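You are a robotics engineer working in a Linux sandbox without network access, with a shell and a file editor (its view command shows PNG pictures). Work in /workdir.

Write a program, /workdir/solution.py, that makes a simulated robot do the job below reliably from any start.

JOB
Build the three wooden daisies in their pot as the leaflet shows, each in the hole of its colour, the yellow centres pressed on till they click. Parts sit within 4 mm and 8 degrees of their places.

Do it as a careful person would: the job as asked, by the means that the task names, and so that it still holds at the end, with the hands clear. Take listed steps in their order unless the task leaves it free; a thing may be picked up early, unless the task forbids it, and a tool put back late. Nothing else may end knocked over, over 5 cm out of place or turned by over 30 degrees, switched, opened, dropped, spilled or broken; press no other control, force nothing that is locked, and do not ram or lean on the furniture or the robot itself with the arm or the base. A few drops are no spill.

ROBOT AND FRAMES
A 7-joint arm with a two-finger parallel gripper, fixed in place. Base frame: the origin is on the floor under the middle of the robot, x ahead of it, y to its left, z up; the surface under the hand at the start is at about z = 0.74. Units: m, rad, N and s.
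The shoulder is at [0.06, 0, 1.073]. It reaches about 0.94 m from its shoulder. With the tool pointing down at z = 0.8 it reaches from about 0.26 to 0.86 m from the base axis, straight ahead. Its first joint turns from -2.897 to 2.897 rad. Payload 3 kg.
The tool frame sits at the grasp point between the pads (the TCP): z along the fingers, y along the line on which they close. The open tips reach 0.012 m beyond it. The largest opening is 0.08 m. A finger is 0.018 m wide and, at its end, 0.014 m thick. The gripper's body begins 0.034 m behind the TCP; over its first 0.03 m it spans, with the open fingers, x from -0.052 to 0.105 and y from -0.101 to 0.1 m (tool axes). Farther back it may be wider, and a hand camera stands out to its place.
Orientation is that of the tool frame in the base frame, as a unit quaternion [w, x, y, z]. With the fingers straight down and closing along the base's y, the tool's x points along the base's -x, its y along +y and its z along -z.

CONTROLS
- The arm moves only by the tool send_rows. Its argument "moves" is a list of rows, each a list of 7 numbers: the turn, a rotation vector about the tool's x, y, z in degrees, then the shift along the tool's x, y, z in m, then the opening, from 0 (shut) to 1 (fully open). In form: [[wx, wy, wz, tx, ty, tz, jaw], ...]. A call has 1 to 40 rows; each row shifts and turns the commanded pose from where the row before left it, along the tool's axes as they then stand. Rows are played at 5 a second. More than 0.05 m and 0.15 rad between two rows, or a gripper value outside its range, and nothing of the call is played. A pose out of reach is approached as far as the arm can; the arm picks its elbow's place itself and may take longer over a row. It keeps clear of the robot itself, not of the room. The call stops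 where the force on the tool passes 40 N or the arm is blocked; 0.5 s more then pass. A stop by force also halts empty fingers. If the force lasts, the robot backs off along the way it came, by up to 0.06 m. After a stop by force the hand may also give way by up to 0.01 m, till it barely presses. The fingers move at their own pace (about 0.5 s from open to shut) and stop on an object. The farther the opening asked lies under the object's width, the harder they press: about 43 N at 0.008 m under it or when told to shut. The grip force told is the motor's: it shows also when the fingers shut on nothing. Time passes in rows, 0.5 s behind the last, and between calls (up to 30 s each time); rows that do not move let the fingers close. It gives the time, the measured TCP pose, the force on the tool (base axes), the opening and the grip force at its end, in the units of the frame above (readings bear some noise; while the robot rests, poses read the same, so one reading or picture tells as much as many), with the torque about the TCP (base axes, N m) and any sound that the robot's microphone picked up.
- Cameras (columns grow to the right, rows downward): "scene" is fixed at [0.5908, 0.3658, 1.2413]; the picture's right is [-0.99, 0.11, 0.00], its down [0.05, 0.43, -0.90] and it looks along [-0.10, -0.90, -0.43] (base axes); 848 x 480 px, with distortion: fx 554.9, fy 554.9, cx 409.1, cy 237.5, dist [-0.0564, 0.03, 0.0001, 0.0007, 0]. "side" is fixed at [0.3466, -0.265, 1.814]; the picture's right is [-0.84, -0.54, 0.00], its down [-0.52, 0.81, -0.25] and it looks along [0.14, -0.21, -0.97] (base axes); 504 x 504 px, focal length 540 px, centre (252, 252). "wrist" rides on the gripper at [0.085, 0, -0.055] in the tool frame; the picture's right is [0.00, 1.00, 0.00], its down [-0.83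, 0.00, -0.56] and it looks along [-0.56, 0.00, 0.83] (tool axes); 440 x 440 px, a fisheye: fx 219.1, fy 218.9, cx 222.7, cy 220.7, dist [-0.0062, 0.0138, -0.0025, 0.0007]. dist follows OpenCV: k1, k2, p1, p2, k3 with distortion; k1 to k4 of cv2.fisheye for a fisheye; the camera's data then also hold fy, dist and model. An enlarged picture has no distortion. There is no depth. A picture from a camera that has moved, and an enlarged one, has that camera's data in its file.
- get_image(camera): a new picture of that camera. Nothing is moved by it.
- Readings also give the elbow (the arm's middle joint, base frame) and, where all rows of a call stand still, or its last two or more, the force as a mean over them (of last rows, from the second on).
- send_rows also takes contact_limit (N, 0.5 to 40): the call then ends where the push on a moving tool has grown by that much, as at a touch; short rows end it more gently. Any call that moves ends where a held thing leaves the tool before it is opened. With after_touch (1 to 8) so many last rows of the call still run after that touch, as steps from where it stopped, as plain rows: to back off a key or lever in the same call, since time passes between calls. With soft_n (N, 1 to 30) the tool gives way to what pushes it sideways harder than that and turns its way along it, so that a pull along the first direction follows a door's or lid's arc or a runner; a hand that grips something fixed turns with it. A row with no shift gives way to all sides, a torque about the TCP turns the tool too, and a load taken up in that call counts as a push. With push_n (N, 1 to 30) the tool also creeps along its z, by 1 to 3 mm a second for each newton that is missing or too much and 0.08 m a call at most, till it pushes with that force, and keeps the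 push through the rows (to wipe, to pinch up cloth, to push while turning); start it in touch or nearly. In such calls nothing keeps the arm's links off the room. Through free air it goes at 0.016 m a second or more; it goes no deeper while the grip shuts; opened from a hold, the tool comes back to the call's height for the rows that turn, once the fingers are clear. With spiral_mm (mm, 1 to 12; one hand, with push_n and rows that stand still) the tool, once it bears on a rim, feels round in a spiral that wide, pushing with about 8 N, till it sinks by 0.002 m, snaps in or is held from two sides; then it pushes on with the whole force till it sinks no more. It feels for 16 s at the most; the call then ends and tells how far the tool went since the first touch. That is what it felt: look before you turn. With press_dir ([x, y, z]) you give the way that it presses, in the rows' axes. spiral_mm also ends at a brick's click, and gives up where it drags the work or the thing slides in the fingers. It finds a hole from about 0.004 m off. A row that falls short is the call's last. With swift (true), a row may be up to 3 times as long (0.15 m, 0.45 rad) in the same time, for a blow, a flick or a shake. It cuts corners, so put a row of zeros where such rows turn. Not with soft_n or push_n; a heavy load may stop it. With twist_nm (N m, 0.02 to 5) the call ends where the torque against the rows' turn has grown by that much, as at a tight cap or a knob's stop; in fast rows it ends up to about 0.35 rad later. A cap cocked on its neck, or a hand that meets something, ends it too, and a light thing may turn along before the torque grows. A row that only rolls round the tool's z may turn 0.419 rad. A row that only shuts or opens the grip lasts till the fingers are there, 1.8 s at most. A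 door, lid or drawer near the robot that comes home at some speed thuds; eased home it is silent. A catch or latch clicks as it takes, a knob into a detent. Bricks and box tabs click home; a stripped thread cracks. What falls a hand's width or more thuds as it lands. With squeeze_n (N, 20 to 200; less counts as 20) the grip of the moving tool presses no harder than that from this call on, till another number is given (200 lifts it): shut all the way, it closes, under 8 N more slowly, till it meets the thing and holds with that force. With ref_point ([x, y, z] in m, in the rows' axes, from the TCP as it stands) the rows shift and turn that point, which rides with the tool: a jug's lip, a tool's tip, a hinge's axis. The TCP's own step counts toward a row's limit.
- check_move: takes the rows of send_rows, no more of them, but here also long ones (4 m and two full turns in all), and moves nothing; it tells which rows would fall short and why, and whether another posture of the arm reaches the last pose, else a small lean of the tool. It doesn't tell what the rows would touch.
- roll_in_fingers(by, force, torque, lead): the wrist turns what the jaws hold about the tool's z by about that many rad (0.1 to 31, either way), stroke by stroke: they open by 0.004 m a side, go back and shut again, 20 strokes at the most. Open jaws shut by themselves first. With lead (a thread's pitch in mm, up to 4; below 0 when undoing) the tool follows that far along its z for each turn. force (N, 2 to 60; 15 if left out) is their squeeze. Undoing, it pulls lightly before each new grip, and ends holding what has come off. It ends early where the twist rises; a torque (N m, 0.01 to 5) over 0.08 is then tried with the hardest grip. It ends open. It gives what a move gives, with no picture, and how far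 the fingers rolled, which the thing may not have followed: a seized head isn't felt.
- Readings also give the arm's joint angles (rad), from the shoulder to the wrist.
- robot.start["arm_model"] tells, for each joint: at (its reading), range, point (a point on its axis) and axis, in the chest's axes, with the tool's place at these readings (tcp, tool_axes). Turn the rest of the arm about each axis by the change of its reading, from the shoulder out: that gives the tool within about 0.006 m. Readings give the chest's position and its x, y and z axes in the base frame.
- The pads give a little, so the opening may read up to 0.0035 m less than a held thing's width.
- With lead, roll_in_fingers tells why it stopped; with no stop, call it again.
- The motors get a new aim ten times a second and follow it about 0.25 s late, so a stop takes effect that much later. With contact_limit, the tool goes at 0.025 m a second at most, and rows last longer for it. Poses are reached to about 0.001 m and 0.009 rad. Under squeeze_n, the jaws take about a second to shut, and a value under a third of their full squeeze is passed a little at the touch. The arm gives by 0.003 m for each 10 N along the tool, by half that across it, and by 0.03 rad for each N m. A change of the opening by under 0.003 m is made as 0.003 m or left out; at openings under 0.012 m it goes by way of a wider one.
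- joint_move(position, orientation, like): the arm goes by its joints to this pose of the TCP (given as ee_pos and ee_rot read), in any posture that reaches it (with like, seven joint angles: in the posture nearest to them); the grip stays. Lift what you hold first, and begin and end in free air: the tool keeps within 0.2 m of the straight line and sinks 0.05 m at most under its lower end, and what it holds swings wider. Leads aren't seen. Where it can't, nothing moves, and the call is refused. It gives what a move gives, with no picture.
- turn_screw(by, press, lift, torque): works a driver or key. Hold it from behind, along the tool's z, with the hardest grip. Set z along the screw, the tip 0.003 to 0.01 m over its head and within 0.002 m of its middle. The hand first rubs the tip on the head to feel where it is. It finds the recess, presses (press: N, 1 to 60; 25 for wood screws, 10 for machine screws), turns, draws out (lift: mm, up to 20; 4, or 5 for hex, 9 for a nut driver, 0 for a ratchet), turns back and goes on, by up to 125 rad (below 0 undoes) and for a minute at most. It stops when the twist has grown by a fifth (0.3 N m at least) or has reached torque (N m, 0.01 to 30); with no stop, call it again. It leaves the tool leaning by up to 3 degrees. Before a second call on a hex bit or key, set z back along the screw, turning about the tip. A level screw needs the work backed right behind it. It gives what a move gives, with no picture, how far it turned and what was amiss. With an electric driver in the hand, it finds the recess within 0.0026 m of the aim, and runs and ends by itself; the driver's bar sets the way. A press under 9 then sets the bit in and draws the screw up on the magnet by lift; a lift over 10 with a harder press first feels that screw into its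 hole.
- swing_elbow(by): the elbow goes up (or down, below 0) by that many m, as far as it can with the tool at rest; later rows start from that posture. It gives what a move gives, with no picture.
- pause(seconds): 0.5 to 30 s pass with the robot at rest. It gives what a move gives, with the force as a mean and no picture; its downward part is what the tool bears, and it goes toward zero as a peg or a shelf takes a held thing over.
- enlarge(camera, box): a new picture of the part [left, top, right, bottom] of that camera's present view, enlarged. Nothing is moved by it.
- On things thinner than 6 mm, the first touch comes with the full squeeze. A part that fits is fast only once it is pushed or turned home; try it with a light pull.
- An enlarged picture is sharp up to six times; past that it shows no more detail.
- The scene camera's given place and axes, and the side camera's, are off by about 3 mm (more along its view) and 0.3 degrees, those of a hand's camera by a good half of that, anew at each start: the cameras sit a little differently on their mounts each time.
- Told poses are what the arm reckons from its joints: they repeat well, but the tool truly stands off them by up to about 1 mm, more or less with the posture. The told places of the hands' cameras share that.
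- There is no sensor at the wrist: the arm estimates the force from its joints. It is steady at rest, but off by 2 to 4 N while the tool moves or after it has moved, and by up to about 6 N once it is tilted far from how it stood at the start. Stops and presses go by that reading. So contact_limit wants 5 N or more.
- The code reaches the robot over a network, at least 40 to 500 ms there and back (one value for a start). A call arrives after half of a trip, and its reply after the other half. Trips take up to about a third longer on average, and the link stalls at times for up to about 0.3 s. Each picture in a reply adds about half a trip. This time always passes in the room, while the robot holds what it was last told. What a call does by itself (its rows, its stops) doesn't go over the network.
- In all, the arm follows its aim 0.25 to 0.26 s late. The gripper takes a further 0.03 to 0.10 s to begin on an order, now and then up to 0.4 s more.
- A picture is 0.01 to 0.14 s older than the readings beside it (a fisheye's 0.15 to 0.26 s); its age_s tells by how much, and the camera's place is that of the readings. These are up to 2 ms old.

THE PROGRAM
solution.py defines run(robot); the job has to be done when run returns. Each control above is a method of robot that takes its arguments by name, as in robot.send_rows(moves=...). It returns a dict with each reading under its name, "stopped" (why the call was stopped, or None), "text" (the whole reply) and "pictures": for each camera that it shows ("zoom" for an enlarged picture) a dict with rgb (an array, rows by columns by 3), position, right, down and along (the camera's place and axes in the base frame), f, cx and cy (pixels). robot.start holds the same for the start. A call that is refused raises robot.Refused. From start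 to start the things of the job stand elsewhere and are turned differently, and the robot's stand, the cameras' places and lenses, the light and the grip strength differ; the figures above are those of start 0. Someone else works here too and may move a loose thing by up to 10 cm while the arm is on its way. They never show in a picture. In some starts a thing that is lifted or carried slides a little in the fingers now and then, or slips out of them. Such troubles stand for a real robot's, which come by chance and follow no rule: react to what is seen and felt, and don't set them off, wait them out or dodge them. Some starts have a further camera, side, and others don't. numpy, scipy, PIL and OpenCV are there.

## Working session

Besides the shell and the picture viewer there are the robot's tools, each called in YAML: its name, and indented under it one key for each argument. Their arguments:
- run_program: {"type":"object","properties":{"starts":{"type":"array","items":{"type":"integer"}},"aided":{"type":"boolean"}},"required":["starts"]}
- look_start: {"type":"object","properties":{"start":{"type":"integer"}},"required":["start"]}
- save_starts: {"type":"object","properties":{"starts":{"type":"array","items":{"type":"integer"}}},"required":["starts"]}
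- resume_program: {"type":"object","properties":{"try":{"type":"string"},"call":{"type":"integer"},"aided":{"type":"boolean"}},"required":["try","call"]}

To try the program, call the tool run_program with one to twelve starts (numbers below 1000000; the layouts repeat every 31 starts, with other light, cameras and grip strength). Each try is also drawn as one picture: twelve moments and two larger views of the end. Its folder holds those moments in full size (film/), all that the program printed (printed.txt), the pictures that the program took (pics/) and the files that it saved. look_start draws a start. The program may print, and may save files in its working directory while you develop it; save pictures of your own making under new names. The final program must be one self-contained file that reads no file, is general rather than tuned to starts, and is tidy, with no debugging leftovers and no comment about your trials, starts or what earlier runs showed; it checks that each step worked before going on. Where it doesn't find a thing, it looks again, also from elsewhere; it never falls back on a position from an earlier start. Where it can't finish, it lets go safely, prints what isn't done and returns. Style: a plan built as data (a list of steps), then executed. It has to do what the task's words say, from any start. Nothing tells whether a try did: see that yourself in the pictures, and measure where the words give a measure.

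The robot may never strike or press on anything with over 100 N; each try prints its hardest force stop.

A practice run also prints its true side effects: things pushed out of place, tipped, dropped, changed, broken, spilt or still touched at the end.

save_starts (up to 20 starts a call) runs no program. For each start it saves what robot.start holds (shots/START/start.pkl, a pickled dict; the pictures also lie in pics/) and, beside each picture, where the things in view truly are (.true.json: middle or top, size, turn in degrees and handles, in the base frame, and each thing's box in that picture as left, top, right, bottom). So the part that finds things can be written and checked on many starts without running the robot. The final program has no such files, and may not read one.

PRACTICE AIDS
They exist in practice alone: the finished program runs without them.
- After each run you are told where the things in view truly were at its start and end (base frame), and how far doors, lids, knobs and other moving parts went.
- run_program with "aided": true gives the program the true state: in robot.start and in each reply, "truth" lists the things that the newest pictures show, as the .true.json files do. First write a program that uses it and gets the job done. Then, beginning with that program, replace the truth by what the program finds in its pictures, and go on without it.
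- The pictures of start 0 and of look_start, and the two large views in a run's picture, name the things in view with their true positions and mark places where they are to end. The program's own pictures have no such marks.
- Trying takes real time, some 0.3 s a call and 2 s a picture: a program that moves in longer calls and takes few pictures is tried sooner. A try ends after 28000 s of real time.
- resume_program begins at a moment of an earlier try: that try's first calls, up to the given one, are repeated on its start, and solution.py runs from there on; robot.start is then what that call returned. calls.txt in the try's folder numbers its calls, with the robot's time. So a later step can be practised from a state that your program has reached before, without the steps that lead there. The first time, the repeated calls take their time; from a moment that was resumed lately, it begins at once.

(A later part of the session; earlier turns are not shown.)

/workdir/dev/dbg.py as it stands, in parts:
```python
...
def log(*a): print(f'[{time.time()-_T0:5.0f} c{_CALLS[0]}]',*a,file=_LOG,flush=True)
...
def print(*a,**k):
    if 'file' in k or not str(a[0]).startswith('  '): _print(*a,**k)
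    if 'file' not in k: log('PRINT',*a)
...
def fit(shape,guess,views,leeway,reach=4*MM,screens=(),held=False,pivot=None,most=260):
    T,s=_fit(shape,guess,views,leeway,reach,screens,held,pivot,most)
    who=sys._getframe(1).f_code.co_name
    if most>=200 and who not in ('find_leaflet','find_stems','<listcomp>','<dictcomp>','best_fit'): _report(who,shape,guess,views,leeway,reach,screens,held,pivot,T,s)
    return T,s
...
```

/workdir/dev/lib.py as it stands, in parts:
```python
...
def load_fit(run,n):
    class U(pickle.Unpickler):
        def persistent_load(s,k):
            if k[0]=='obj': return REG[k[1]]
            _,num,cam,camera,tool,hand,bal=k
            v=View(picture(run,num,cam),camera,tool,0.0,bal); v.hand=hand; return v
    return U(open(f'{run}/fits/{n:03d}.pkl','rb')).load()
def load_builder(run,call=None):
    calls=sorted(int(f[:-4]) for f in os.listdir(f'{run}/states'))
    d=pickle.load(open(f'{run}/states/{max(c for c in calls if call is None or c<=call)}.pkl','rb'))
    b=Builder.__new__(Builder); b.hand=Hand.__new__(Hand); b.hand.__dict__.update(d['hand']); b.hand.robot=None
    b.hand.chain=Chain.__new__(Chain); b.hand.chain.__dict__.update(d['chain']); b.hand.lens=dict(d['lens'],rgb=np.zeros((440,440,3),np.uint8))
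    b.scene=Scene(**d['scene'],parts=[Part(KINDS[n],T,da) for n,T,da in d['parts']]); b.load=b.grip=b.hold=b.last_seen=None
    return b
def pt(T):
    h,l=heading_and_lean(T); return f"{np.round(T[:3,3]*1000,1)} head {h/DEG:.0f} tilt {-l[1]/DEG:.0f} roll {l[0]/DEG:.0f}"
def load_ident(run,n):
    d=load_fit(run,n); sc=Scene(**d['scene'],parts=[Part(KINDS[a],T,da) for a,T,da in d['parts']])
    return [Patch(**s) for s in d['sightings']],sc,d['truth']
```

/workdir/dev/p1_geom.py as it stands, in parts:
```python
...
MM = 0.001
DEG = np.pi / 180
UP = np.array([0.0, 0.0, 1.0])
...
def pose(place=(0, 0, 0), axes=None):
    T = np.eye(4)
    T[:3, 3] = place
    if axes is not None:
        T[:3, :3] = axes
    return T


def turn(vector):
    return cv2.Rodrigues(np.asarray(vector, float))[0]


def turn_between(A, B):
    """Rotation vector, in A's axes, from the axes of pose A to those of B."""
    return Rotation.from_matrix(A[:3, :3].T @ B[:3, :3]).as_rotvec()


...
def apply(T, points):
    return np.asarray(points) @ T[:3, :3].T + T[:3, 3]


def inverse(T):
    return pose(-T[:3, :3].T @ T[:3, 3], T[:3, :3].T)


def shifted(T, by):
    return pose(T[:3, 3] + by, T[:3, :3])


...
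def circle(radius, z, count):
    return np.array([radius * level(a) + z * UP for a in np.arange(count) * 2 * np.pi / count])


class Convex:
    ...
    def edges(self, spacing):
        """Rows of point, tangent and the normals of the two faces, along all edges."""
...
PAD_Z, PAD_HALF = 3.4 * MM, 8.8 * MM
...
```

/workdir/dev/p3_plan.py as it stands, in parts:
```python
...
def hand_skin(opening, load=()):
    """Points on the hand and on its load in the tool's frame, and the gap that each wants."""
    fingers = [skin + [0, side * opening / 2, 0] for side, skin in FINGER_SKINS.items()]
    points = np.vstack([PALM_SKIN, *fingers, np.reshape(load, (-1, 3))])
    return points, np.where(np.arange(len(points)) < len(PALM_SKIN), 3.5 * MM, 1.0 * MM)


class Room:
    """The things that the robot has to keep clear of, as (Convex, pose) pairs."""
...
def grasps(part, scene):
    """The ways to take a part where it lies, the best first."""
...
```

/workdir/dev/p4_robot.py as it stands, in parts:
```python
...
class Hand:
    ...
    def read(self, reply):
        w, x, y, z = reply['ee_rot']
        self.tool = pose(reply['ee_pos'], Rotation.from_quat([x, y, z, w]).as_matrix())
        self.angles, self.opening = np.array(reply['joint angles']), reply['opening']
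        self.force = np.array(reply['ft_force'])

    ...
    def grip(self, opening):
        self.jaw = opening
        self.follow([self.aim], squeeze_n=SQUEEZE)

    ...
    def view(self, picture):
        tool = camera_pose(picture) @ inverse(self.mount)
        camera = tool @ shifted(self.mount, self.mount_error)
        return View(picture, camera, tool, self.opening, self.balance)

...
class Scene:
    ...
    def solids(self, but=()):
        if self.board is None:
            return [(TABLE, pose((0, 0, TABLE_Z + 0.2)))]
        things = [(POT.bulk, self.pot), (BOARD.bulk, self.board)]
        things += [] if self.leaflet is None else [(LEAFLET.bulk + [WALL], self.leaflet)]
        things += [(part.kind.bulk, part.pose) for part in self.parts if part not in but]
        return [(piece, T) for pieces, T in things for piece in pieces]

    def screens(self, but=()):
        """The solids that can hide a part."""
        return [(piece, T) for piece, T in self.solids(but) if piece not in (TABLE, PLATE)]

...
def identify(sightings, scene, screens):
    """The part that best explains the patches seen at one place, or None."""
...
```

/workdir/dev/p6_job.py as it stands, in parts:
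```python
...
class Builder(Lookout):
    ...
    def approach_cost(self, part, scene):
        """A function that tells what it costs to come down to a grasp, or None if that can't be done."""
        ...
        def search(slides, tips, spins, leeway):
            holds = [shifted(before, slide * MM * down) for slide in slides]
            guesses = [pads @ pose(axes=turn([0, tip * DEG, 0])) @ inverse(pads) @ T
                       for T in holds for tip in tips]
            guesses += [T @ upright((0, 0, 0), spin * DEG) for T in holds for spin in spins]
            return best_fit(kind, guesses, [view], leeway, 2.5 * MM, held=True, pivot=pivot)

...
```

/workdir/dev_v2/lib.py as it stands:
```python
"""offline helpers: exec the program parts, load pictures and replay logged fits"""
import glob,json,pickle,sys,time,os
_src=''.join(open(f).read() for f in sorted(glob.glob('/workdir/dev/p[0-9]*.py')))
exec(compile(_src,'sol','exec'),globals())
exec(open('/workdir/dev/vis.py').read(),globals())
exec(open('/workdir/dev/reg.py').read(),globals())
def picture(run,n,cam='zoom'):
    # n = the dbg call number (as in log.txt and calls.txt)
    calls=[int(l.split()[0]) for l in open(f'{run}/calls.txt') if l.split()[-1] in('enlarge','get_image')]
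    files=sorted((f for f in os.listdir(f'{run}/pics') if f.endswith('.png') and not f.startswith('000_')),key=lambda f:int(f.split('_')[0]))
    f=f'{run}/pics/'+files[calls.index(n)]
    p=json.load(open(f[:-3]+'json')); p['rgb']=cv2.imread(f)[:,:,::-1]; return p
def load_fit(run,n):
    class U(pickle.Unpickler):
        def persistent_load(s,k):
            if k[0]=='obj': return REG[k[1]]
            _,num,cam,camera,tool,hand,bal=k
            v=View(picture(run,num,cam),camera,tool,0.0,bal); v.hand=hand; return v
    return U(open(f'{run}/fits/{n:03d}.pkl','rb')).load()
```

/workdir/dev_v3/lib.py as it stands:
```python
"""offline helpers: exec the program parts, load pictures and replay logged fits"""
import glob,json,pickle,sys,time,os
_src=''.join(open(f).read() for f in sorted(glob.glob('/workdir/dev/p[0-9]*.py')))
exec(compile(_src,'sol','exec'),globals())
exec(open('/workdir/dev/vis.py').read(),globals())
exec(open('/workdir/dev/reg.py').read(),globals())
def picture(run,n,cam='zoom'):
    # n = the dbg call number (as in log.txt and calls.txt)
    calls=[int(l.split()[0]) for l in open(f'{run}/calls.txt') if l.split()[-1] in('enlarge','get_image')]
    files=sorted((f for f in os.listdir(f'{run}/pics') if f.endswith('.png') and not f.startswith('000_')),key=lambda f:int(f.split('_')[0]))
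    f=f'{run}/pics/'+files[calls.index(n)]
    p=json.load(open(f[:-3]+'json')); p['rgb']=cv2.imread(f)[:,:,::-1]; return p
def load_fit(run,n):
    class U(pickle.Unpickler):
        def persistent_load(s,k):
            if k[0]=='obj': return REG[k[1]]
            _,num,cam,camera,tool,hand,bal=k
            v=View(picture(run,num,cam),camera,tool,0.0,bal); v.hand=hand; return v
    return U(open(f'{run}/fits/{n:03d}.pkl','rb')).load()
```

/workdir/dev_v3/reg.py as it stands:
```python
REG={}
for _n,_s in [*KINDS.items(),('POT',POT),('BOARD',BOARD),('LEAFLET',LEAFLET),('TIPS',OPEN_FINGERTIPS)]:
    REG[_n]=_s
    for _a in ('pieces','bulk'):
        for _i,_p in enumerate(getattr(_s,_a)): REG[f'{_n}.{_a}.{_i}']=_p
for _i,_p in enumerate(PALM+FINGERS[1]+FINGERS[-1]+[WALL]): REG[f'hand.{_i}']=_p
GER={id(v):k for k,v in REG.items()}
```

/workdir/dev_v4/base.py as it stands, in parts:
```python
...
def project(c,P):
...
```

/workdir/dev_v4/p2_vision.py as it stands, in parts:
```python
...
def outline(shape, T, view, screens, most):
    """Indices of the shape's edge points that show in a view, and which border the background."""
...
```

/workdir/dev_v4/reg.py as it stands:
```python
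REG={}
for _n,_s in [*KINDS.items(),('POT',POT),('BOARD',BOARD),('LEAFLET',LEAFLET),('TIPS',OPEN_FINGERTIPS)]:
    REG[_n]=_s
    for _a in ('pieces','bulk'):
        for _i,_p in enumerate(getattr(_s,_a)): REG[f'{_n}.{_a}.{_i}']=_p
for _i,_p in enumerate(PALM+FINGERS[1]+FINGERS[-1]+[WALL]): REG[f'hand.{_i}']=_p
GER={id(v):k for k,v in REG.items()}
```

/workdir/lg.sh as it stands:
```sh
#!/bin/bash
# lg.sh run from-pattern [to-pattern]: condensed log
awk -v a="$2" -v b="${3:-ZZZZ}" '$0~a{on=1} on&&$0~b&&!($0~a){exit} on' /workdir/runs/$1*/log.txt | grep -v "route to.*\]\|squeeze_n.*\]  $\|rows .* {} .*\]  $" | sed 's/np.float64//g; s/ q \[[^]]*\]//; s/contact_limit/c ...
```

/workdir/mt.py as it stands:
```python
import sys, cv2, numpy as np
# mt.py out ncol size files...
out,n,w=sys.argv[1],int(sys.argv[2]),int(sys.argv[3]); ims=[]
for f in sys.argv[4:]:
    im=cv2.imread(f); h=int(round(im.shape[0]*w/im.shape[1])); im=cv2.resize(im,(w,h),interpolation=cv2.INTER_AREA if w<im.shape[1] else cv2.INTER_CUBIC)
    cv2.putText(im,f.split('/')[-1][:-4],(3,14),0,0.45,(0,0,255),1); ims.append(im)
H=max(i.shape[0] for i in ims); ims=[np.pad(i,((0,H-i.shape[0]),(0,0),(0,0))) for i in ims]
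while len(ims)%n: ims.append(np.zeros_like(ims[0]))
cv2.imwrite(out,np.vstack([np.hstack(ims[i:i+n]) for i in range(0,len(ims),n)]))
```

```bash
cd /workdir && W=210 ./lg.sh 020_start13 "STEP align the leaf sleeve of the blue" "STEP mount" | head -30;  W=210 ./lg.sh 020_start13 "STEP align the leaf sleeve of the white" "STEP mount" | head -24; grep "measure_leaves\|STEP align" runs/020_start{14,15,3,9}/log.txt | sed 's/  */ /g' | cut -c1-200; grep "PRINT" runs/020_start13/log.txt | grep -v "nudge\|reached" | head -5;  grep -B3 "fell short" runs/020_start15/log.txt | cut -c1-200
```

```text
[ 480 c262] === STEP align the leaf sleeve of the blue daisy
[ 488 c265] rows 8 {'cl': 6} -> [572.8 17.9 826.9] F [0.3, 1.2, -0.9] open 0.0 0.1 
[ 493 c266] rows 15 {'cl': 6} -> [591.3 -1.2 825.4] F [0.8, 1.5, -0.2] open 0.0 0.0 
[ 499 c270] fit#76 measure_leaves leaf sleeve n=1 score 0.59 [610. 35.8 806.1] lean 0.5 spin -98.4 moved [0.33 1.22 0.95] [ 0.46 0.02 18.8 ] err [-1.14 -0.2 1.14] (yaw 82.0 tilt 0)
[ 505 c273] rows 8 {'cl': 6} -> [580.2 10. 828.8] F [1.3, -0.6, -1.8] open 0.0 0.0 
[ 507 c275] rows 8 {'cl': 6} -> [590.1 1.9 826.6] F [-0.8, 0.9, -1.4] open 0.0 0.1 
[ 513 c279] fit#77 measure_leaves leaf sleeve n=1 score 0.59 [609.9 35.8 806. ] lean 0.3 spin -97.9 moved [0.24 1.26 0.85] [0.34 0.05 0.52] err [-1.2 -0.19 1.05] (yaw 82.0 tilt 0)
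[ 520 c282] rows 8 {'cl': 6} -> [581.9 9.3 827.8] F [-1.2, 1.6, -1.7] open 0.0 0.1 
[ 524 c286] rows 8 {'cl': 6} -> [591.2 2. 826.2] F [-0.3, 0.9, -1.3] open 0.0 0.0 
[ 533 c290] fit#78 measure_leaves leaf sleeve n=1 score 0.59 [610. 35.8 806.2] lean 0.5 spin -95.8 moved [0.33 1.26 1. ] [0.5 0.06 2.04] err [-1.14 -0.19 1.2 ] (yaw 84.0 tilt 0)
[ 539 c293] rows 8 {'cl': 6} -> [582. 8.2 828.3] F [0.5, 1.3, -0.9] open 0.0 0.1 
[ 540 c294] rows 7 {'cl': 6} -> [591. 2.1 826.1] F [-0.8, 1.7, -0.4] open 0.0 0.1 
[ 545 c298] fit#79 measure_leaves leaf sleeve n=1 score 0.59 [610. 35.9 806.2] lean 0.4 spin -95.9 moved [0.31 1.38 0.96] [ 0.42 0.06 -0.03] err [-1.14 -0.07 1.15] (yaw 84.0 tilt 0)
[ 545 c298] PRINT The leaf sleeve of the blue daisy may not point as the leaflet shows.
[ 760 c413] === STEP align the leaf sleeve of the white daisy
[ 766 c417] rows 8 {'cl': 6} -> [699.4 45.5 827.9] F [0.1, -1.4, 1.2] open 0.0 0.1 
[ 772 c420] rows 15 {'cl': 6} -> [710.1 69.4 826.4] F [0.6, -2.4, -0.9] open 0.0 0.1 
[ 777 c424] fit#96 measure_leaves leaf sleeve n=1 score 0.58 [668.3 70.4 804.4] lean 0.2 spin 16.6 moved [-1.17 0.75 -0.77] [ 0.15 -0.06 14.13] err [-0.74 -0.64 -0.55] (yaw -164.0 tilt 0)
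[ 782 c427] rows 8 {'cl': 6} -> [705.5 53.8 828. ] F [0.2, -0.5, 0.2] open 0.0 0.0 
[ 784 c429] rows 10 {'cl': 6} -> [709.9 68.8 825.9] F [0.4, -1.3, -2.1] open 0.0 0.0 
[ 790 c433] fit#97 measure_leaves leaf sleeve n=1 score 0.58 [668.2 70.3 804.3] lean 0.1 spin 16.7 moved [-1.24 0.68 -0.92] [ 0.04 -0.05 0.02] err [-0.81 -0.69 -0.7 ] (yaw -164.0 tilt 0)
[ 795 c436] rows 7 {'cl': 6} -> [705.2 54.1 828.3] F [1.2, 0.7, -0.1] open 0.0 0.1 
[ 798 c439] rows 10 {'cl': 6} -> [710. 68.9 826.1] F [0.5, -1.3, -1.1] open 0.0 0.0 
[ 804 c443] fit#98 measure_leaves leaf sleeve n=1 score 0.56 [668.3 70.6 804.4] lean 0.1 spin 16.7 moved [-1.19 0.91 -0.81] [ 0.07 0.02 -0. ] err [-0.74 -0.45 -0.59] (yaw -164.0 tilt 0)
[ 809 c446] rows 8 {'cl': 6} -> [705.1 55.1 827.4] F [1.6, 0.4, -0.1] open 0.0 0.1 
[ 812 c448] rows 10 {'cl': 6} -> [709.8 69.4 826. ] F [-1.3, -0.9, -1.8] open 0.0 0.0 
[ 819 c452] fit#99 measure_leaves leaf sleeve n=1 score 0.58 [668.4 70.3 804.3] lean 0.1 spin 17.0 moved [-1.05 0.68 -0.9 ] [0.03 0.04 0.38] err [-0.6 -0.68 -0.68] (yaw -163.0 tilt 0)
[ 819 c452] PRINT The leaf sleeve of the white daisy may not point as the leaflet shows.
runs/020_start14/log.txt:[ 417 c257] === STEP align the leaf sleeve of the blue daisy
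runs/020_start14/log.txt:[ 475 c293] === STEP align the leaf sleeve of the pink daisy
runs/020_start14/log.txt:[ 531 c333] === STEP align the leaf sleeve of the white daisy
runs/020_start14/log.txt:[ 546 c343] fit#88 measure_leaves leaf sleeve n=1 score 0.57 [669.6 71.1 804.5] lean 0.3 spin 38.7 moved [ 0.57 -1.68 -0.19] [-0.07 -0.34 0.26] err [-0.42 1.03 -0.47] (true ya
runs/020_start14/log.txt:[ 560 c351] fit#89 measure_leaves leaf sleeve n=1 score 0.59 [669.6 71.3 804.5] lean 0.4 spin 38.7 moved [ 0.54 -1.48 -0.26] [-0.04 -0.37 0. ] err [-0.45 1.22 -0.54] (true yaw
runs/020_start14/log.txt:[ 576 c362] fit#90 measure_leaves leaf sleeve n=1 score 0.59 [669.9 71.1 804.5] lean 0.4 spin 38.7 moved [ 0.85 -1.67 -0.18] [ 0.01 -0.37 0.02] err [-0.13 1.02 -0.46] (true ya
runs/020_start14/log.txt:[ 592 c376] fit#91 measure_leaves leaf sleeve n=1 score 0.58 [669.8 71.1 804.5] lean 0.6 spin 38.8 moved [ 0.72 -1.68 -0.18] [-0.13 -0.55 0.02] err [-0.31 1.01 -0.46] (true ya
runs/020_start15/log.txt:[ 328 c204] === STEP align the leaf sleeve of the blue daisy
runs/020_start15/log.txt:[ 349 c214] fit#75 measure_leaves leaf sleeve n=1 score 0.66 [ 658.7 -113.7 805.9] lean 0.3 spin 88.9 moved [-0.88 -0.17 0.56] [ -0.36 -0.31 153.99] err [-0.35 0.38 0.9 ] (tru
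runs/020_start15/log.txt:[ 399 c251] === STEP align the leaf sleeve of the pink daisy
runs/020_start15/log.txt:[ 412 c260] fit#82 measure_leaves leaf sleeve n=1 score 0.61 [660.6 -45.5 805.8] lean 0.2 spin -62.2 moved [ 0.31 -0.7 0.44] [-0.18 -0.08 0.01] err [-0.32 -0.45 0.77] (true ya
runs/020_start15/log.txt:[ 428 c269] fit#83 measure_leaves leaf sleeve n=1 score 0.62 [660.4 -45.9 805.8] lean 0.3 spin -60.0 moved [ 0.08 -1.13 0.47] [-0.3 0.04 2.29] err [-0.52 0.11 0.79] (true yaw 
runs/020_start15/log.txt:[ 446 c279] fit#84 measure_leaves leaf sleeve n=1 score 0.56 [660.9 -46.4 805.2] lean 0.4 spin -36.9 moved [ 0.52 -1.58 -0.1 ] [-0.02 0.39 23.08] err [-0.08 -0.42 0.22] (true 
runs/020_start15/log.txt:[ 462 c289] fit#85 measure_leaves leaf sleeve n=1 score 0.58 [660.5 -46.3 805.2] lean 0.1 spin -28.1 moved [ 0.19 -1.51 -0.15] [0.14 0.01 8.77] err [-0.49 -0.32 0.18] (true ya
runs/020_start15/log.txt:[ 512 c322] === STEP align the leaf sleeve of the white daisy
runs/020_start15/log.txt:[ 535 c332] fit#92 measure_leaves leaf sleeve n=1 score 0.60 [720.1 -81.1 804.7] lean 0.5 spin -149.6 moved [-0.4 -1.21 -0.42] [ -0.41 0.62 156.06] err [ 0.01 -0.09 -0.27] (tr
runs/020_start3/log.txt:[ 345 c231] === STEP align the leaf sleeve of the blue daisy
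runs/020_start3/log.txt:[ 365 c240] fit#78 measure_leaves leaf sleeve n=1 score 0.66 [608.3 85.4 805.5] lean 0.1 spin 94.7 moved [-1.25 0.53 0.53] [ -0.18 -0. 151.8 ] err [-0.73 -0.52 0.48] (true yaw 
runs/020_start3/log.txt:[ 407 c270] === STEP align the leaf sleeve of the pink daisy
runs/020_start3/log.txt:[ 463 c309] === STEP align the leaf sleeve of the white daisy
runs/020_start3/log.txt:[ 485 c317] fit#91 measure_leaves leaf sleeve n=1 score 0.58 [669.7 118.7 804.8] lean 0.3 spin -144.0 moved [ 0.32 -1.91 -0.84] [ -0.15 0.44 156.29] err [-0.38 -0.26 -0.22] (tr
runs/020_start3/log.txt:[ 505 c334] fit#92 measure_leaves leaf sleeve n=1 score 0.59 [669.6 118.6 804.5] lean 0.4 spin -144.8 moved [ 0.23 -2. -1.12] [ 0.36 0.07 -0.83] err [-0.46 -0.32 -0.49] (true y
runs/020_start9/log.txt:[ 436 c265] === STEP align the leaf sleeve of the blue daisy
runs/020_start9/log.txt:[ 450 c273] fit#87 measure_leaves leaf sleeve n=1 score 0.67 [ 608.4 -113.8 805.4] lean 0.5 spin -89.3 moved [-1.7 0.34 0.38] [ 0.45 0.21 -7.66] err [-0.73 0.1 0.43] (true yaw 
runs/020_start9/log.txt:[ 498 c309] === STEP align the leaf sleeve of the pink daisy
runs/020_start9/log.txt:[ 515 c317] fit#94 measure_leaves leaf sleeve n=1 score 0.63 [608.3 -44.9 804.7] lean 0.3 spin 147.0 moved [-0.87 -0.1 -0.19] [ -0.14 -0.44 161.08] err [-0.76 0.08 -0.29] (true
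[  238 c134] PRINT mount the blue stem of the blue daisy: the blue stem did not go in
[  395 c219] PRINT mount the leaf sleeve of the blue daisy: the leaf sleeve is not where it was
[  545 c298] PRINT The leaf sleeve of the blue daisy may not point as the leaflet shows.
[  688 c369] PRINT The leaf sleeve of the pink daisy may not point as the leaflet shows.
[  819 c452] PRINT The leaf sleeve of the white daisy may not point as the leaflet shows.
[  535 c332]   route to [ 623.8  -73.3 1088.4] head -7 tilt -15 roll 0 [0, 18, 0] [936, 990, 1043] 0.0s
[  536 c333]     rows 8 {} -> [ 622.3  -78.4 1083.8] F [-0.3, 0.9, 0.0] open 0.0 26.4 q [-0.5   0.23  0.4   1.71 -0.08  1.48  0.04]  
[  537 c334]     rows 4 {} -> [ 622.4  -78.6 1083.7] F [-0.4, 0.9, 0.2] open 0.0 26.3 q [-0.5   0.23  0.4   1.71 -0.08  1.48  0.04]  
[  537 c334] PRINT withdraw: the arm stopped on its way: it fell short
```

```bash
cd /workdir && cat > t_miss.py <<'E'
import re,glob,numpy as np,sys
M=[]
for f in sorted(glob.glob(f'runs/{sys.argv[1]}_*/log.txt')):
    L=open(f).read().split('\n'); seq=[]
    for a,b in zip(L,L[1:]):
        m=re.search(r'route to \[([^\]]*)\].*\] [\d.]+s',a); n=re.search(r'rows (\d+) \{\} -> \[([^\]]*)\]',b)
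        if m and n and int(n[1])<40 and 'stopped' not in b:
            d=np.array(n[2].split(),float)-np.array(m[1].split(),float); M.append(d); seq.append(round(float(np.linalg.norm(d))))
    print(f[5:18],''.join(str(min(s,9)) for s in seq))
M=np.array(M); print(len(M),np.percentile(np.linalg.norm(M,axis=1),[50,90,99,100]))
E
python3 t_miss.py 017; python3 t_miss.py 020
```

```text
017_start0/lo 10110111110111021111121132210011111111121112211112121101111
017_start1/lo 1011110111121222112222211333233332222211121111111132111
017_start16/l 111111111111111222112222222222221223233444454111222111
017_start19/l 0001000002101111011111211122332323332333322324322102021111
017_start2/lo 111001001111322322222233232111212112112122211121211112
017_start6/lo 01000111101111011222322322332333233323223411111110122221113101111
017_start7/lo 1111011111122211112233333233233222120122111111222211122311112
017_start9/lo 11011111000121222233332123222233323321123010111111122101111111111111122112112212121111012111212213221112122222213224221112123233224225221212124243324336211222221
567 [1.41421356 2.74772633 3.97070276 6.17575906]
020_start13/l 111111211111111221111221221222222333334344344333332222
020_start14/l 01110111101001113923332201222210111222332
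020_start15/l 001111211191111112122322222233313234555456567
020_start3/lo 0001110111011119011000111122222232233333
020_start8/lo 000011190001119121112121111911111110111111001
020_start9/lo 01011111191111119111111911011101112222111122222122234
278 [  1.3152452    3.35641557 132.64258179 189.77758034]
```

```bash
cd /workdir && W=190 ./lg.sh 020_start13 "STEP mount the blue stem" "STEP mount the pink" | grep -v "rows . {'cl\|squeeze" | head -40;
```

```text
[ 85 c55] === STEP mount the blue stem of the blue daisy
[ 90 c55] choices blue stem [-150.85 100.27 54.93] 4 [(0.1, 0, 0), (0.1, 0, 0), (0.2, 0, 0), (0.2, 0, 0)] 4.5s
[ 96 c56] swing [ 639.7 -186.8 1013.6] None
[ 101 c59] fit#38 look_again blue stem n=1 score 0.63 [749.9 220.6 752.3] lean 0.2 spin 0.0 moved [ 1.04 1.01 -0.33] [0.26 0.14 0. ] err [-0. 0.44 -0.65] (yaw -90.0 tilt 0)
[ 104 c61] rows 11 {'cl': 6} -> [750.2 220.1 830.1] F [1.1, -2.3, -0.6] open 0.018 0.0 
[ 109 c65] fit#39 search blue stem held n=1 score 0.70 [-0.57 -0.12 72.89] moved [-0.57 -0.3 0.24] [ 0.09 -0.13 0.01] err [ 0.02 0.56 -0.29] (yaw -90.0 tilt 0)
[ 119 c69] fit#40 search blue stem held n=1 score 0.66 [-0.6 -0.15 73.14] moved [-0.03 -0.03 0.24] [-0.18 -0.2 0.01] err [ 0.34 0.16 -0.11] (yaw -180.0 tilt 0)
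[ 121 c70] fit#41 measure_pot POT n=2 score 0.80 [629.8 69.1 805. ] lean 0.0 spin -90.5 moved [ 0.79 -0.92 0.31] [-0. 0. -0.46] 
[ 134 c77] PRINT nudge [0. 0.] reached -2.7
[ 138 c79] fit#42 search blue stem held n=1 score 0.65 [-0.47 -0.13 73.28] moved [0.13 0.02 0.14] [-0.21 -0.18 0.01] err [ 0.18 0.24 -0.54] (yaw 179.0 tilt 1)
[ 145 c82] PRINT nudge [1.6 0. ] reached -2.4
[ 148 c84] fit#43 search blue stem held n=1 score 0.65 [-0.5 -0.14 73.39] moved [-0.03 -0.01 0.11] [-0.1 -0.11 0.01] err [ 0.68 0.13 -0.84] (yaw 179.0 tilt 1)
[ 153 c86] PRINT nudge [-1.6 0. ] reached -2.0
[ 158 c88] fit#44 search blue stem held n=1 score 0.66 [-0.5 -0.17 73.46] moved [-0. -0.02 0.07] [-0.08 -0.11 0.01] err [ 1.05 0.42 -0.53] (yaw 180.0 tilt 1)
[ 162 c90] PRINT nudge [0. 1.5] reached -1.6
[ 166 c92] fit#45 search blue stem held n=1 score 0.65 [-0.5 -0.17 73.52] moved [ 0. -0.01 0.06] [-0.06 -0.06 0.01] err [ 1.31 0.68 -0.87] (yaw 180.0 tilt 1)
[ 175 c96] PRINT nudge [ 0. -1.5] reached -1.6
[ 180 c98] fit#46 search blue stem held n=1 score 0.66 [-0.47 -0.05 73.48] moved [ 0.03 0.12 -0.04] [-0.11 -0.01 0. ] err [ 0.24 0.83 -0.91] (yaw 180.0 tilt 1)
[ 194 c108] PRINT nudge [3.2 0. ] reached -1.8
[ 198 c110] fit#47 search blue stem held n=1 score 0.64 [-0.6 -0.11 73.52] moved [-0.13 -0.06 0.04] [0.05 0. 0.01] err [ 0.48 0.37 -1.08] (yaw 180.0 tilt 1)
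[ 206 c114] PRINT nudge [-3.2 0. ] reached -1.8
[ 210 c116] fit#48 search blue stem held n=1 score 0.66 [-0.64 -0.05 73.5 ] moved [-0.04 0.05 -0.03] [-0.03 0.03 0. ] err [ 0.49 0.96 -0.84] (yaw 180.0 tilt 1)
[ 220 c123] PRINT nudge [5. 0.] reached -1.7
[ 223 c125] fit#49 search blue stem held n=1 score 0.67 [-0.68 -0.11 73.47] moved [-0.03 -0.05 -0.03] [ 0.03 -0.02 0.01] err [ 1.22 1.03 -1.62] (yaw 180.0 tilt 1)
[ 234 c132] PRINT nudge [-5. 0.] reached -1.8
[ 238 c134] fit#50 search blue stem held n=1 score 0.68 [-0.63 -0.14 73.53] moved [ 0.05 -0.03 0.06] [-0.07 -0.1 0.01] err [ 1.1 0.77 -1.56] (yaw 180.0 tilt 1)
[ 238 c134] PRINT mount the blue stem of the blue daisy: the blue stem did not go in
[ 246 c139] fit#51 search blue stem held n=1 score 0.62 [-0.7 -0.11 73.56] moved [-0.07 0.03 0.03] [-0.01 -0.01 0.01] err [ 0.78 1.41 -1. ] (yaw -166.0 tilt 1)
[ 247 c140] fit#52 measure_pot POT n=2 score 0.80 [630. 69. 805.2] lean 0.0 spin -90.7 moved [ 0.21 -0.12 0.15] [-0. -0. -0.17] 
[ 256 c144] PRINT nudge [0. 0.] reached -2.8
[ 260 c146] fit#53 search blue stem held n=1 score 0.62 [-0.32 -0.07 73.54] moved [ 0.38 0.04 -0.02] [-0.18 -0.13 0.02] err [ 0.38 1.16 -1.01] (yaw -165.0 tilt 1)
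[ 272 c156] PRINT nudge [1.6 0. ] reached -5.7
[ 274 c157] PRINT reached -1.2 of 0.0
[ 280 c160] fit#54 find_on_seat blue stem n=1 score 0.67 [610.1 34.9 780.2] lean 0.2 spin -90.7 moved [ 0.46 0.39 -0.96] [0.1 0.19 0. ] err [ 0.01 -0.22 -0.77] (yaw -165.0 tilt 0)
```

```bash
cd /workdir && cat > t_nudge.py <<'E'
import re,glob,sys,collections
by=collections.defaultdict(list)
for f in sorted(sum((glob.glob(f'runs/{a}_*/log.txt') for a in sys.argv[1:]),[])):
    step=None; seq=[]
    for l in open(f):
        if 'STEP' in l: step=l.split('STEP ')[1].strip()
        m=re.search(r'nudge \[(.*)\] reached (\S+)',l)
        if m: seq.append(float(m[2]))
        if 'PRINT   reached' in l or 'did not go in' in l:
            k=step.split(' of the')[0].split()[-1]; k=('small ' if 'small' in step else '')+k
            by[k].append(len(seq)-(k=='sleeve'))
            if len(seq)>1+(k=='sleeve'): print(f[5:-8],step[10:30],seq)
            seq=[]
for k,v in by.items(): print(k,len(v),collections.Counter(v).most_common())
E
python3 t_nudge.py 015 017 018 019 020 | cut -c1-170
```

```text
017_start0 pink stem of the pin [-0.7, -1.5, -6.6]
017_start1 white stem of the wh [-0.9, -5.5]
017_start6 blue stem of the blu [-1.4, -5.9]
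017_start6 yellow centre of the [-2.8, -5.9]
017_start7 leaf sleeve of the w [-6.1, -1.8, -5.5]
018_start5 leaf sleeve of the p [-5.6, -1.3, -5.6]
018_start9 blue stem of the blu [-2.3, -2.3, -2.2, -2.0, -2.2, -2.3, -2.2]
018_start9 blue stem of the blu [-2.7, -2.5, -2.8, -2.7, -2.7, -2.9, -2.8]
018_start9 blue stem of the blu [-3.2, -3.0, -3.1, -3.3, -3.0, -3.2, -3.1]
019_start13 white stem of the wh [9.5, -5.5]
019_start8 blue stem of the blu [-2.3, -5.0]
020_start13 blue stem of the blu [-2.7, -2.4, -2.0, -1.6, -1.6, -1.8, -1.8, -1.7, -1.8]
020_start13 blue stem of the blu [-2.8, -5.7]
020_start13 leaf sleeve of the b [-5.7, -0.9, -5.5]
020_start14 blue stem of the blu [-2.2, -2.1, -1.7, -1.3, -5.6]
020_start3 white stem of the wh [-2.5, -2.5, -6.2]
020_start8 white stem of the wh [-1.9, -2.4, -2.2, -2.6, -2.2, -2.6, -2.6, -2.8, -2.9]
020_start8 white stem of the wh [-2.9, -3.3, -3.2, -3.4, -2.9, -2.9, -3.1, -3.1, -3.1]
020_start8 white stem of the wh [-3.1, -3.0, -2.8, -3.1, -3.0, -3.0, -2.9, -3.1, -3.1]
020_start8 white stem of the wh [-3.2, -3.2, -3.6]
020_start9 pink stem of the pin [-0.9, -2.1, -0.5, -5.9]
stem 77 [(1, 60), (2, 5), (9, 4), (3, 3), (7, 3), (5, 1), (4, 1)]
sleeve 54 [(1, 51), (2, 3)]
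bloom 30 [(1, 30)]
small bloom 19 [(1, 19)]
centre 27 [(1, 26), (2, 1)]
```

```bash
cd /workdir && W=200 ./lg.sh 020_start8 "things have moved near the white" "Not done" | grep "fit#\|choices\|Mish\|did not" | head -24; W=200 ./lg.sh 020_start9 "STEP mount the leaf sleeve of the white" | head -8; grep -h "PRINT   reached" runs/01[5-9]*/log.txt runs/020*/log.txt | awk '{printf "%.0f\n", $(NF-2)-$NF}' | sort -n | uniq -c | tr '\n' ';'
```

```text
[ 295 c193] fit#73 refit leaf sleeve n=2 score 0.62 [664.1 109.3 748.9] lean 0.3 spin 116.6 moved [-0.01 -0.03 0.06] [-0.01 0.02 -0.04] err [-0.92 -0.67 -0.12] (yaw 117.0 tilt 0)
[ 295 c193] fit#74 refit leaf sleeve n=2 score 0.61 [664. 109.3 749.1] lean 0.0 spin 116.7 moved [-0.04 0.06 -0.04] [-0. 0. 0.08] err [-1.01 -0.73 0.13] (yaw 117.0 tilt 0)
[ 297 c193] choices white stem [-129.22 57.07 4.6 ] 15 [(9.0, -98, 0), (9.6, -98, 0), (11.1, -112, 1), (11.6, -105, 1)] 1.7s
[ 301 c196] fit#76 refit white stem n=1 score 0.63 [721. 125.6 752. ] lean 90.0 spin -100.2 moved [ 0.46 1.59 -1.04] [-0. 0.51 0.01] err [-0.16 -0.17 -0.96] (yaw 170.0 tilt 90)
[ 301 c196] fit#77 refit white stem n=1 score 0.61 [720.7 124.2 752.6] lean 89.6 spin -100.2 moved [ 0.15 0.84 -0.55] [ 0. -0.39 -0.01] err [-0.41 -1.5 0.25] (yaw 170.0 tilt 90)
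[ 307 c202] fit#78 search white stem held n=1 score 0.58 [-119.66 0.06 -5.65] moved [-1.33 0.38 0.18] [-0.23 -0.31 0.02] err [-0.32 -0.82 -0.85] (yaw 169.0 tilt 90)
[ 317 c204] fit#79 search white stem held n=1 score 0.53 [-122.55 -0.14 2.57] moved [-2.89 -0.2 8.22] [ 0.08 -3.12 0.01] err [-3.13 -4.85 -0.36] (yaw 77.0 tilt 1)
[ 318 c205] fit#80 measure_pot POT n=1 score 0.99 [629.2 -81.5 805. ] lean 0.0 spin -90.1 moved [-0.87 -1.78 0.02] [ 0. -0. 0.] 
[ 330 c217] fit#81 search white stem held n=1 score 0.58 [-122.69 0. 3.01] moved [-0.14 0.14 0.44] [-0.09 -0.17 0.01] err [-3.02 -4.45 -0.38] (yaw 77.0 tilt 4)
[ 336 c222] fit#82 search white stem held n=1 score 0.60 [-122.81 -0.02 3.43] moved [-0.12 -0.03 0.43] [ 0.03 -0.15 0. ] err [-3.07 -4.95 -0.99] (yaw 77.0 tilt 4)
[ 342 c226] fit#83 search white stem held n=1 score 0.56 [-122.87 -0.26 3.86] moved [-0.06 -0.23 0.42] [ 0.1 -0.15 0.01] err [-3.1 -5.18 -0.92] (yaw 77.0 tilt 4)
[ 354 c238] fit#84 search white stem held n=1 score 0.59 [-122.9 -0.06 4.24] moved [-0.03 0.2 0.38] [-0.1 -0.13 0.01] err [-3.03 -5.27 -1.43] (yaw 76.0 tilt 5)
[ 365 c250] fit#85 search white stem held n=1 score 0.59 [-122.98 -0.23 4.56] moved [-0.07 -0.17 0.32] [ 0.06 -0.14 0.01] err [-3.54 -5.93 -1.48] (yaw 77.0 tilt 4)
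[ 372 c257] fit#86 search white stem held n=1 score 0.60 [-122.91 -0.24 4.93] moved [ 0.06 -0.02 0.37] [ 0.03 -0.09 -0. ] err [-3.33 -5.96 -0.38] (yaw 77.0 tilt 5)
[ 382 c264] fit#87 search white stem held n=1 score 0.58 [-123.15 -0.1 5.3 ] moved [-0.24 0.15 0.36] [-0.07 -0.19 0.01] err [-3.71 -5.45 -0.94] (yaw 77.0 tilt 5)
[ 391 c270] fit#88 search white stem held n=1 score 0.64 [-123.1 0.06 5.48] moved [0.05 0.16 0.19] [-0.07 -0.07 0. ] err [-3.57 -5.28 -1.65] (yaw 77.0 tilt 5)
[ 400 c276] fit#89 search white stem held n=1 score 0.58 [-123.18 -0.11 5.91] moved [-0.08 -0.17 0.43] [ 0.08 -0.16 0.01] err [-4.09 -6.32 -1.11] (yaw 77.0 tilt 5)
[ 400 c276] PRINT mount the white stem of the white daisy: the white stem did not go in
[ 404 c279] fit#90 search white stem held n=1 score 0.61 [-123.27 -0.28 6.44] moved [-0.08 -0.17 0.54] [ 0.07 -0.15 0.01] err [-2.41 -6.68 -1.65] (yaw 91.0 tilt 5)
[ 405 c280] fit#91 measure_pot POT n=1 score 0.89 [629.3 -81.9 805. ] lean 0.0 spin -90.0 moved [ 0.09 -0.36 0.02] [ 0. -0. 0.11] 
[ 412 c284] fit#92 search white stem held n=1 score 0.63 [-123.33 -0.11 6.8 ] moved [-0.07 0.16 0.35] [-0.07 -0.1 0.01] err [-2.51 -7.15 -1.31] (yaw 91.0 tilt 6)
[ 420 c290] fit#93 search white stem held n=1 score 0.63 [-123.31 -0.18 6.93] moved [ 0.02 -0.07 0.14] [ 0.04 -0.06 0.01] err [-2.74 -7.53 -1.59] (yaw 91.0 tilt 6)
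[ 427 c294] fit#94 search white stem held n=1 score 0.62 [-123.27 -0.25 7.26] moved [ 0.05 -0.07 0.33] [ 0.03 -0.08 0.01] err [-2.02 -7.31 -1.89] (yaw 92.0 tilt 6)
[ 434 c298] fit#95 search white stem held n=1 score 0.63 [-123.24 -0.26 7.38] moved [ 0.03 -0.01 0.12] [-0. -0.07 0.01] err [-2.8 -7.86 -1.65] (yaw 91.0 tilt 6)
[ 515 c317] === STEP mount the leaf sleeve of the white daisy
[ 515 c317] SABOTAGE spin -15.709936785606793
[ 515 c317] choices leaf sleeve [142.02 23.62 9.3 ] 0 [] 0.2s
[ 515 c317] PRINT mount the leaf sleeve of the white daisy: no leaf sleeve can be reached
[ 526 c324] fit#95 refit leaf sleeve n=2 score 0.61 [ 666.3 -209. 757.8] lean 89.3 spin 21.0 moved [-0.01 0.01 0.1 ] [ 0.06 -0.02 -0.03] err [-0.18 0.78 -1.06] (yaw 30.0 tilt 89)
[ 526 c324] identify green 2 at [142.6 23.97 8. ] area 772 len 47 -> leaf sleeve 3.7s
[ 526 c324] ident#96
[ 526 c324] choices leaf sleeve [141.97 24.14 9.7 ] 0 [] 0.1s
      1 -3;     50 -2;    115 -1;     22 -0;      7 0;      3 1;      2 20;
```

```bash
cd /workdir && cat > t_hold3.py <<'E'
exec(open('dev/lib.py').read())
np.set_printoptions(precision=1,suppress=True,linewidth=180)
d=load_fit('runs/020_start8',79); kind,before,view=d['shape'],d['guess'],d['views'][0]
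pads=pose(PAD_Z*UP); down=-view.tool[2,:3]*[1,0,1]; ims=[]
for s in (0,3,6.5):
  for tip in (0,-3,3):
    g=pads@pose(axes=turn([0,tip*DEG,0]))@inverse(pads)@shifted(before,s*MM*down)
    T,sc=fit(kind,g,[view],d['leeway'],2.5*MM,held=True,pivot=d['pivot'])
    print(s,tip,round(sc,2),T[:3,3]*1000,turn_between(before,T)/DEG)
im=np.ascontiguousarray(np.clip(view.rgb,0,255).astype(np.uint8)[:,:,::-1]); W=view.tool@before
ch,outer=outline(kind,W,view,(),200)
for (u,v),o in zip(view.project(apply(W,kind.edges[ch,0])),outer): cv2.circle(im,(int(u*16),int(v*16)),11,(0,0,255),-1,cv2.LINE_AA,4)
cv2.imwrite('/tmp/h00.jpg',im)
E
python3 t_hold3.py; python3 mt.py /tmp/m.png 3 480 runs/020_start8/fits/078.jpg /tmp/h00.jpg runs/020_start8/fits/079.jpg
```

```text
0 0 0.44 [-119.9   -0.2   -5.6] [ 0.1 -0.2  0. ]
0 -3 0.43 [-119.2   -0.   -10.2] [0.1 2.7 0. ]
0 3 0.52 [-120.7   -0.1    1.1] [ 0.1 -3.4  0. ]
3 0 0.5 [-122.5   -0.1   -4. ] [ 0.1 -0.2  0. ]
3 -3 0.44 [-122.3    0.1  -10.4] [0.  2.8 0. ]
3 3 0.53 [-122.5   -0.1    2.6] [ 0.1 -3.1  0. ]
6.5 0 0.45 [-126.    -0.1   -4.3] [ 0.1 -0.2  0. ]
6.5 -3 0.38 [-125.4   -0.   -10.7] [0.1 2.8 0. ]
6.5 3 0.49 [-126.4   -0.1    2.1] [ 0.1 -3.2  0. ]
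```

View /tmp/m.png

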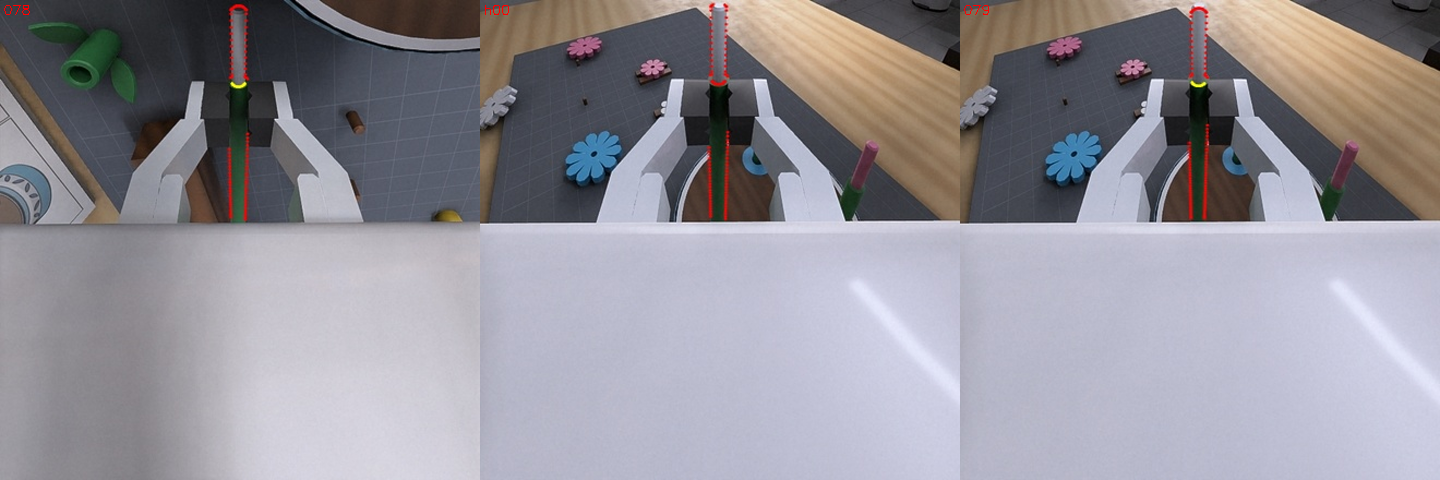

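```bash
cd /workdir && cat > t_sl.py <<'E'
exec(open('dev/lib.py').read())
np.set_printoptions(precision=2,suppress=True,linewidth=180)
s,sc,tr=load_ident('runs/020_start9',96); p=identify(s,sc,sc.screens()); sc.parts.append(p)
b=load_builder('runs/020_start9'); b.scene=sc
print(p.pose)
G=grasps(p,sc); ap=b.approach_cost(p,sc); print(len(G))
for g in G[:30]:
    tool=p.pose@inverse(g.hold); room=Room(sc.solids([p])); pts,w=hand_skin(g.opening)
    gaps=room.gaps(apply(tool,pts),w); i=gaps.argmin()
    print(round(g.cost,1),g.grip.width,round(g.tilt/DEG),pt(tool),ap(g),round(gaps[i]*1000,1),apply(inverse(sc.board),(room.low[i]+room.high[i])/2).round(3))
cv2.imwrite('/tmp/h00.jpg',np.clip(s[0].view.rgb,0,255).astype(np.uint8)[:,:,::-1])
E
python3 t_sl.py
```

```text
[[ 0.85  0.13  0.5   0.67]
 [ 0.5   0.09 -0.86 -0.21]
 [-0.16  0.99  0.01  0.76]
 [ 0.    0.    0.    1.  ]]
0
```

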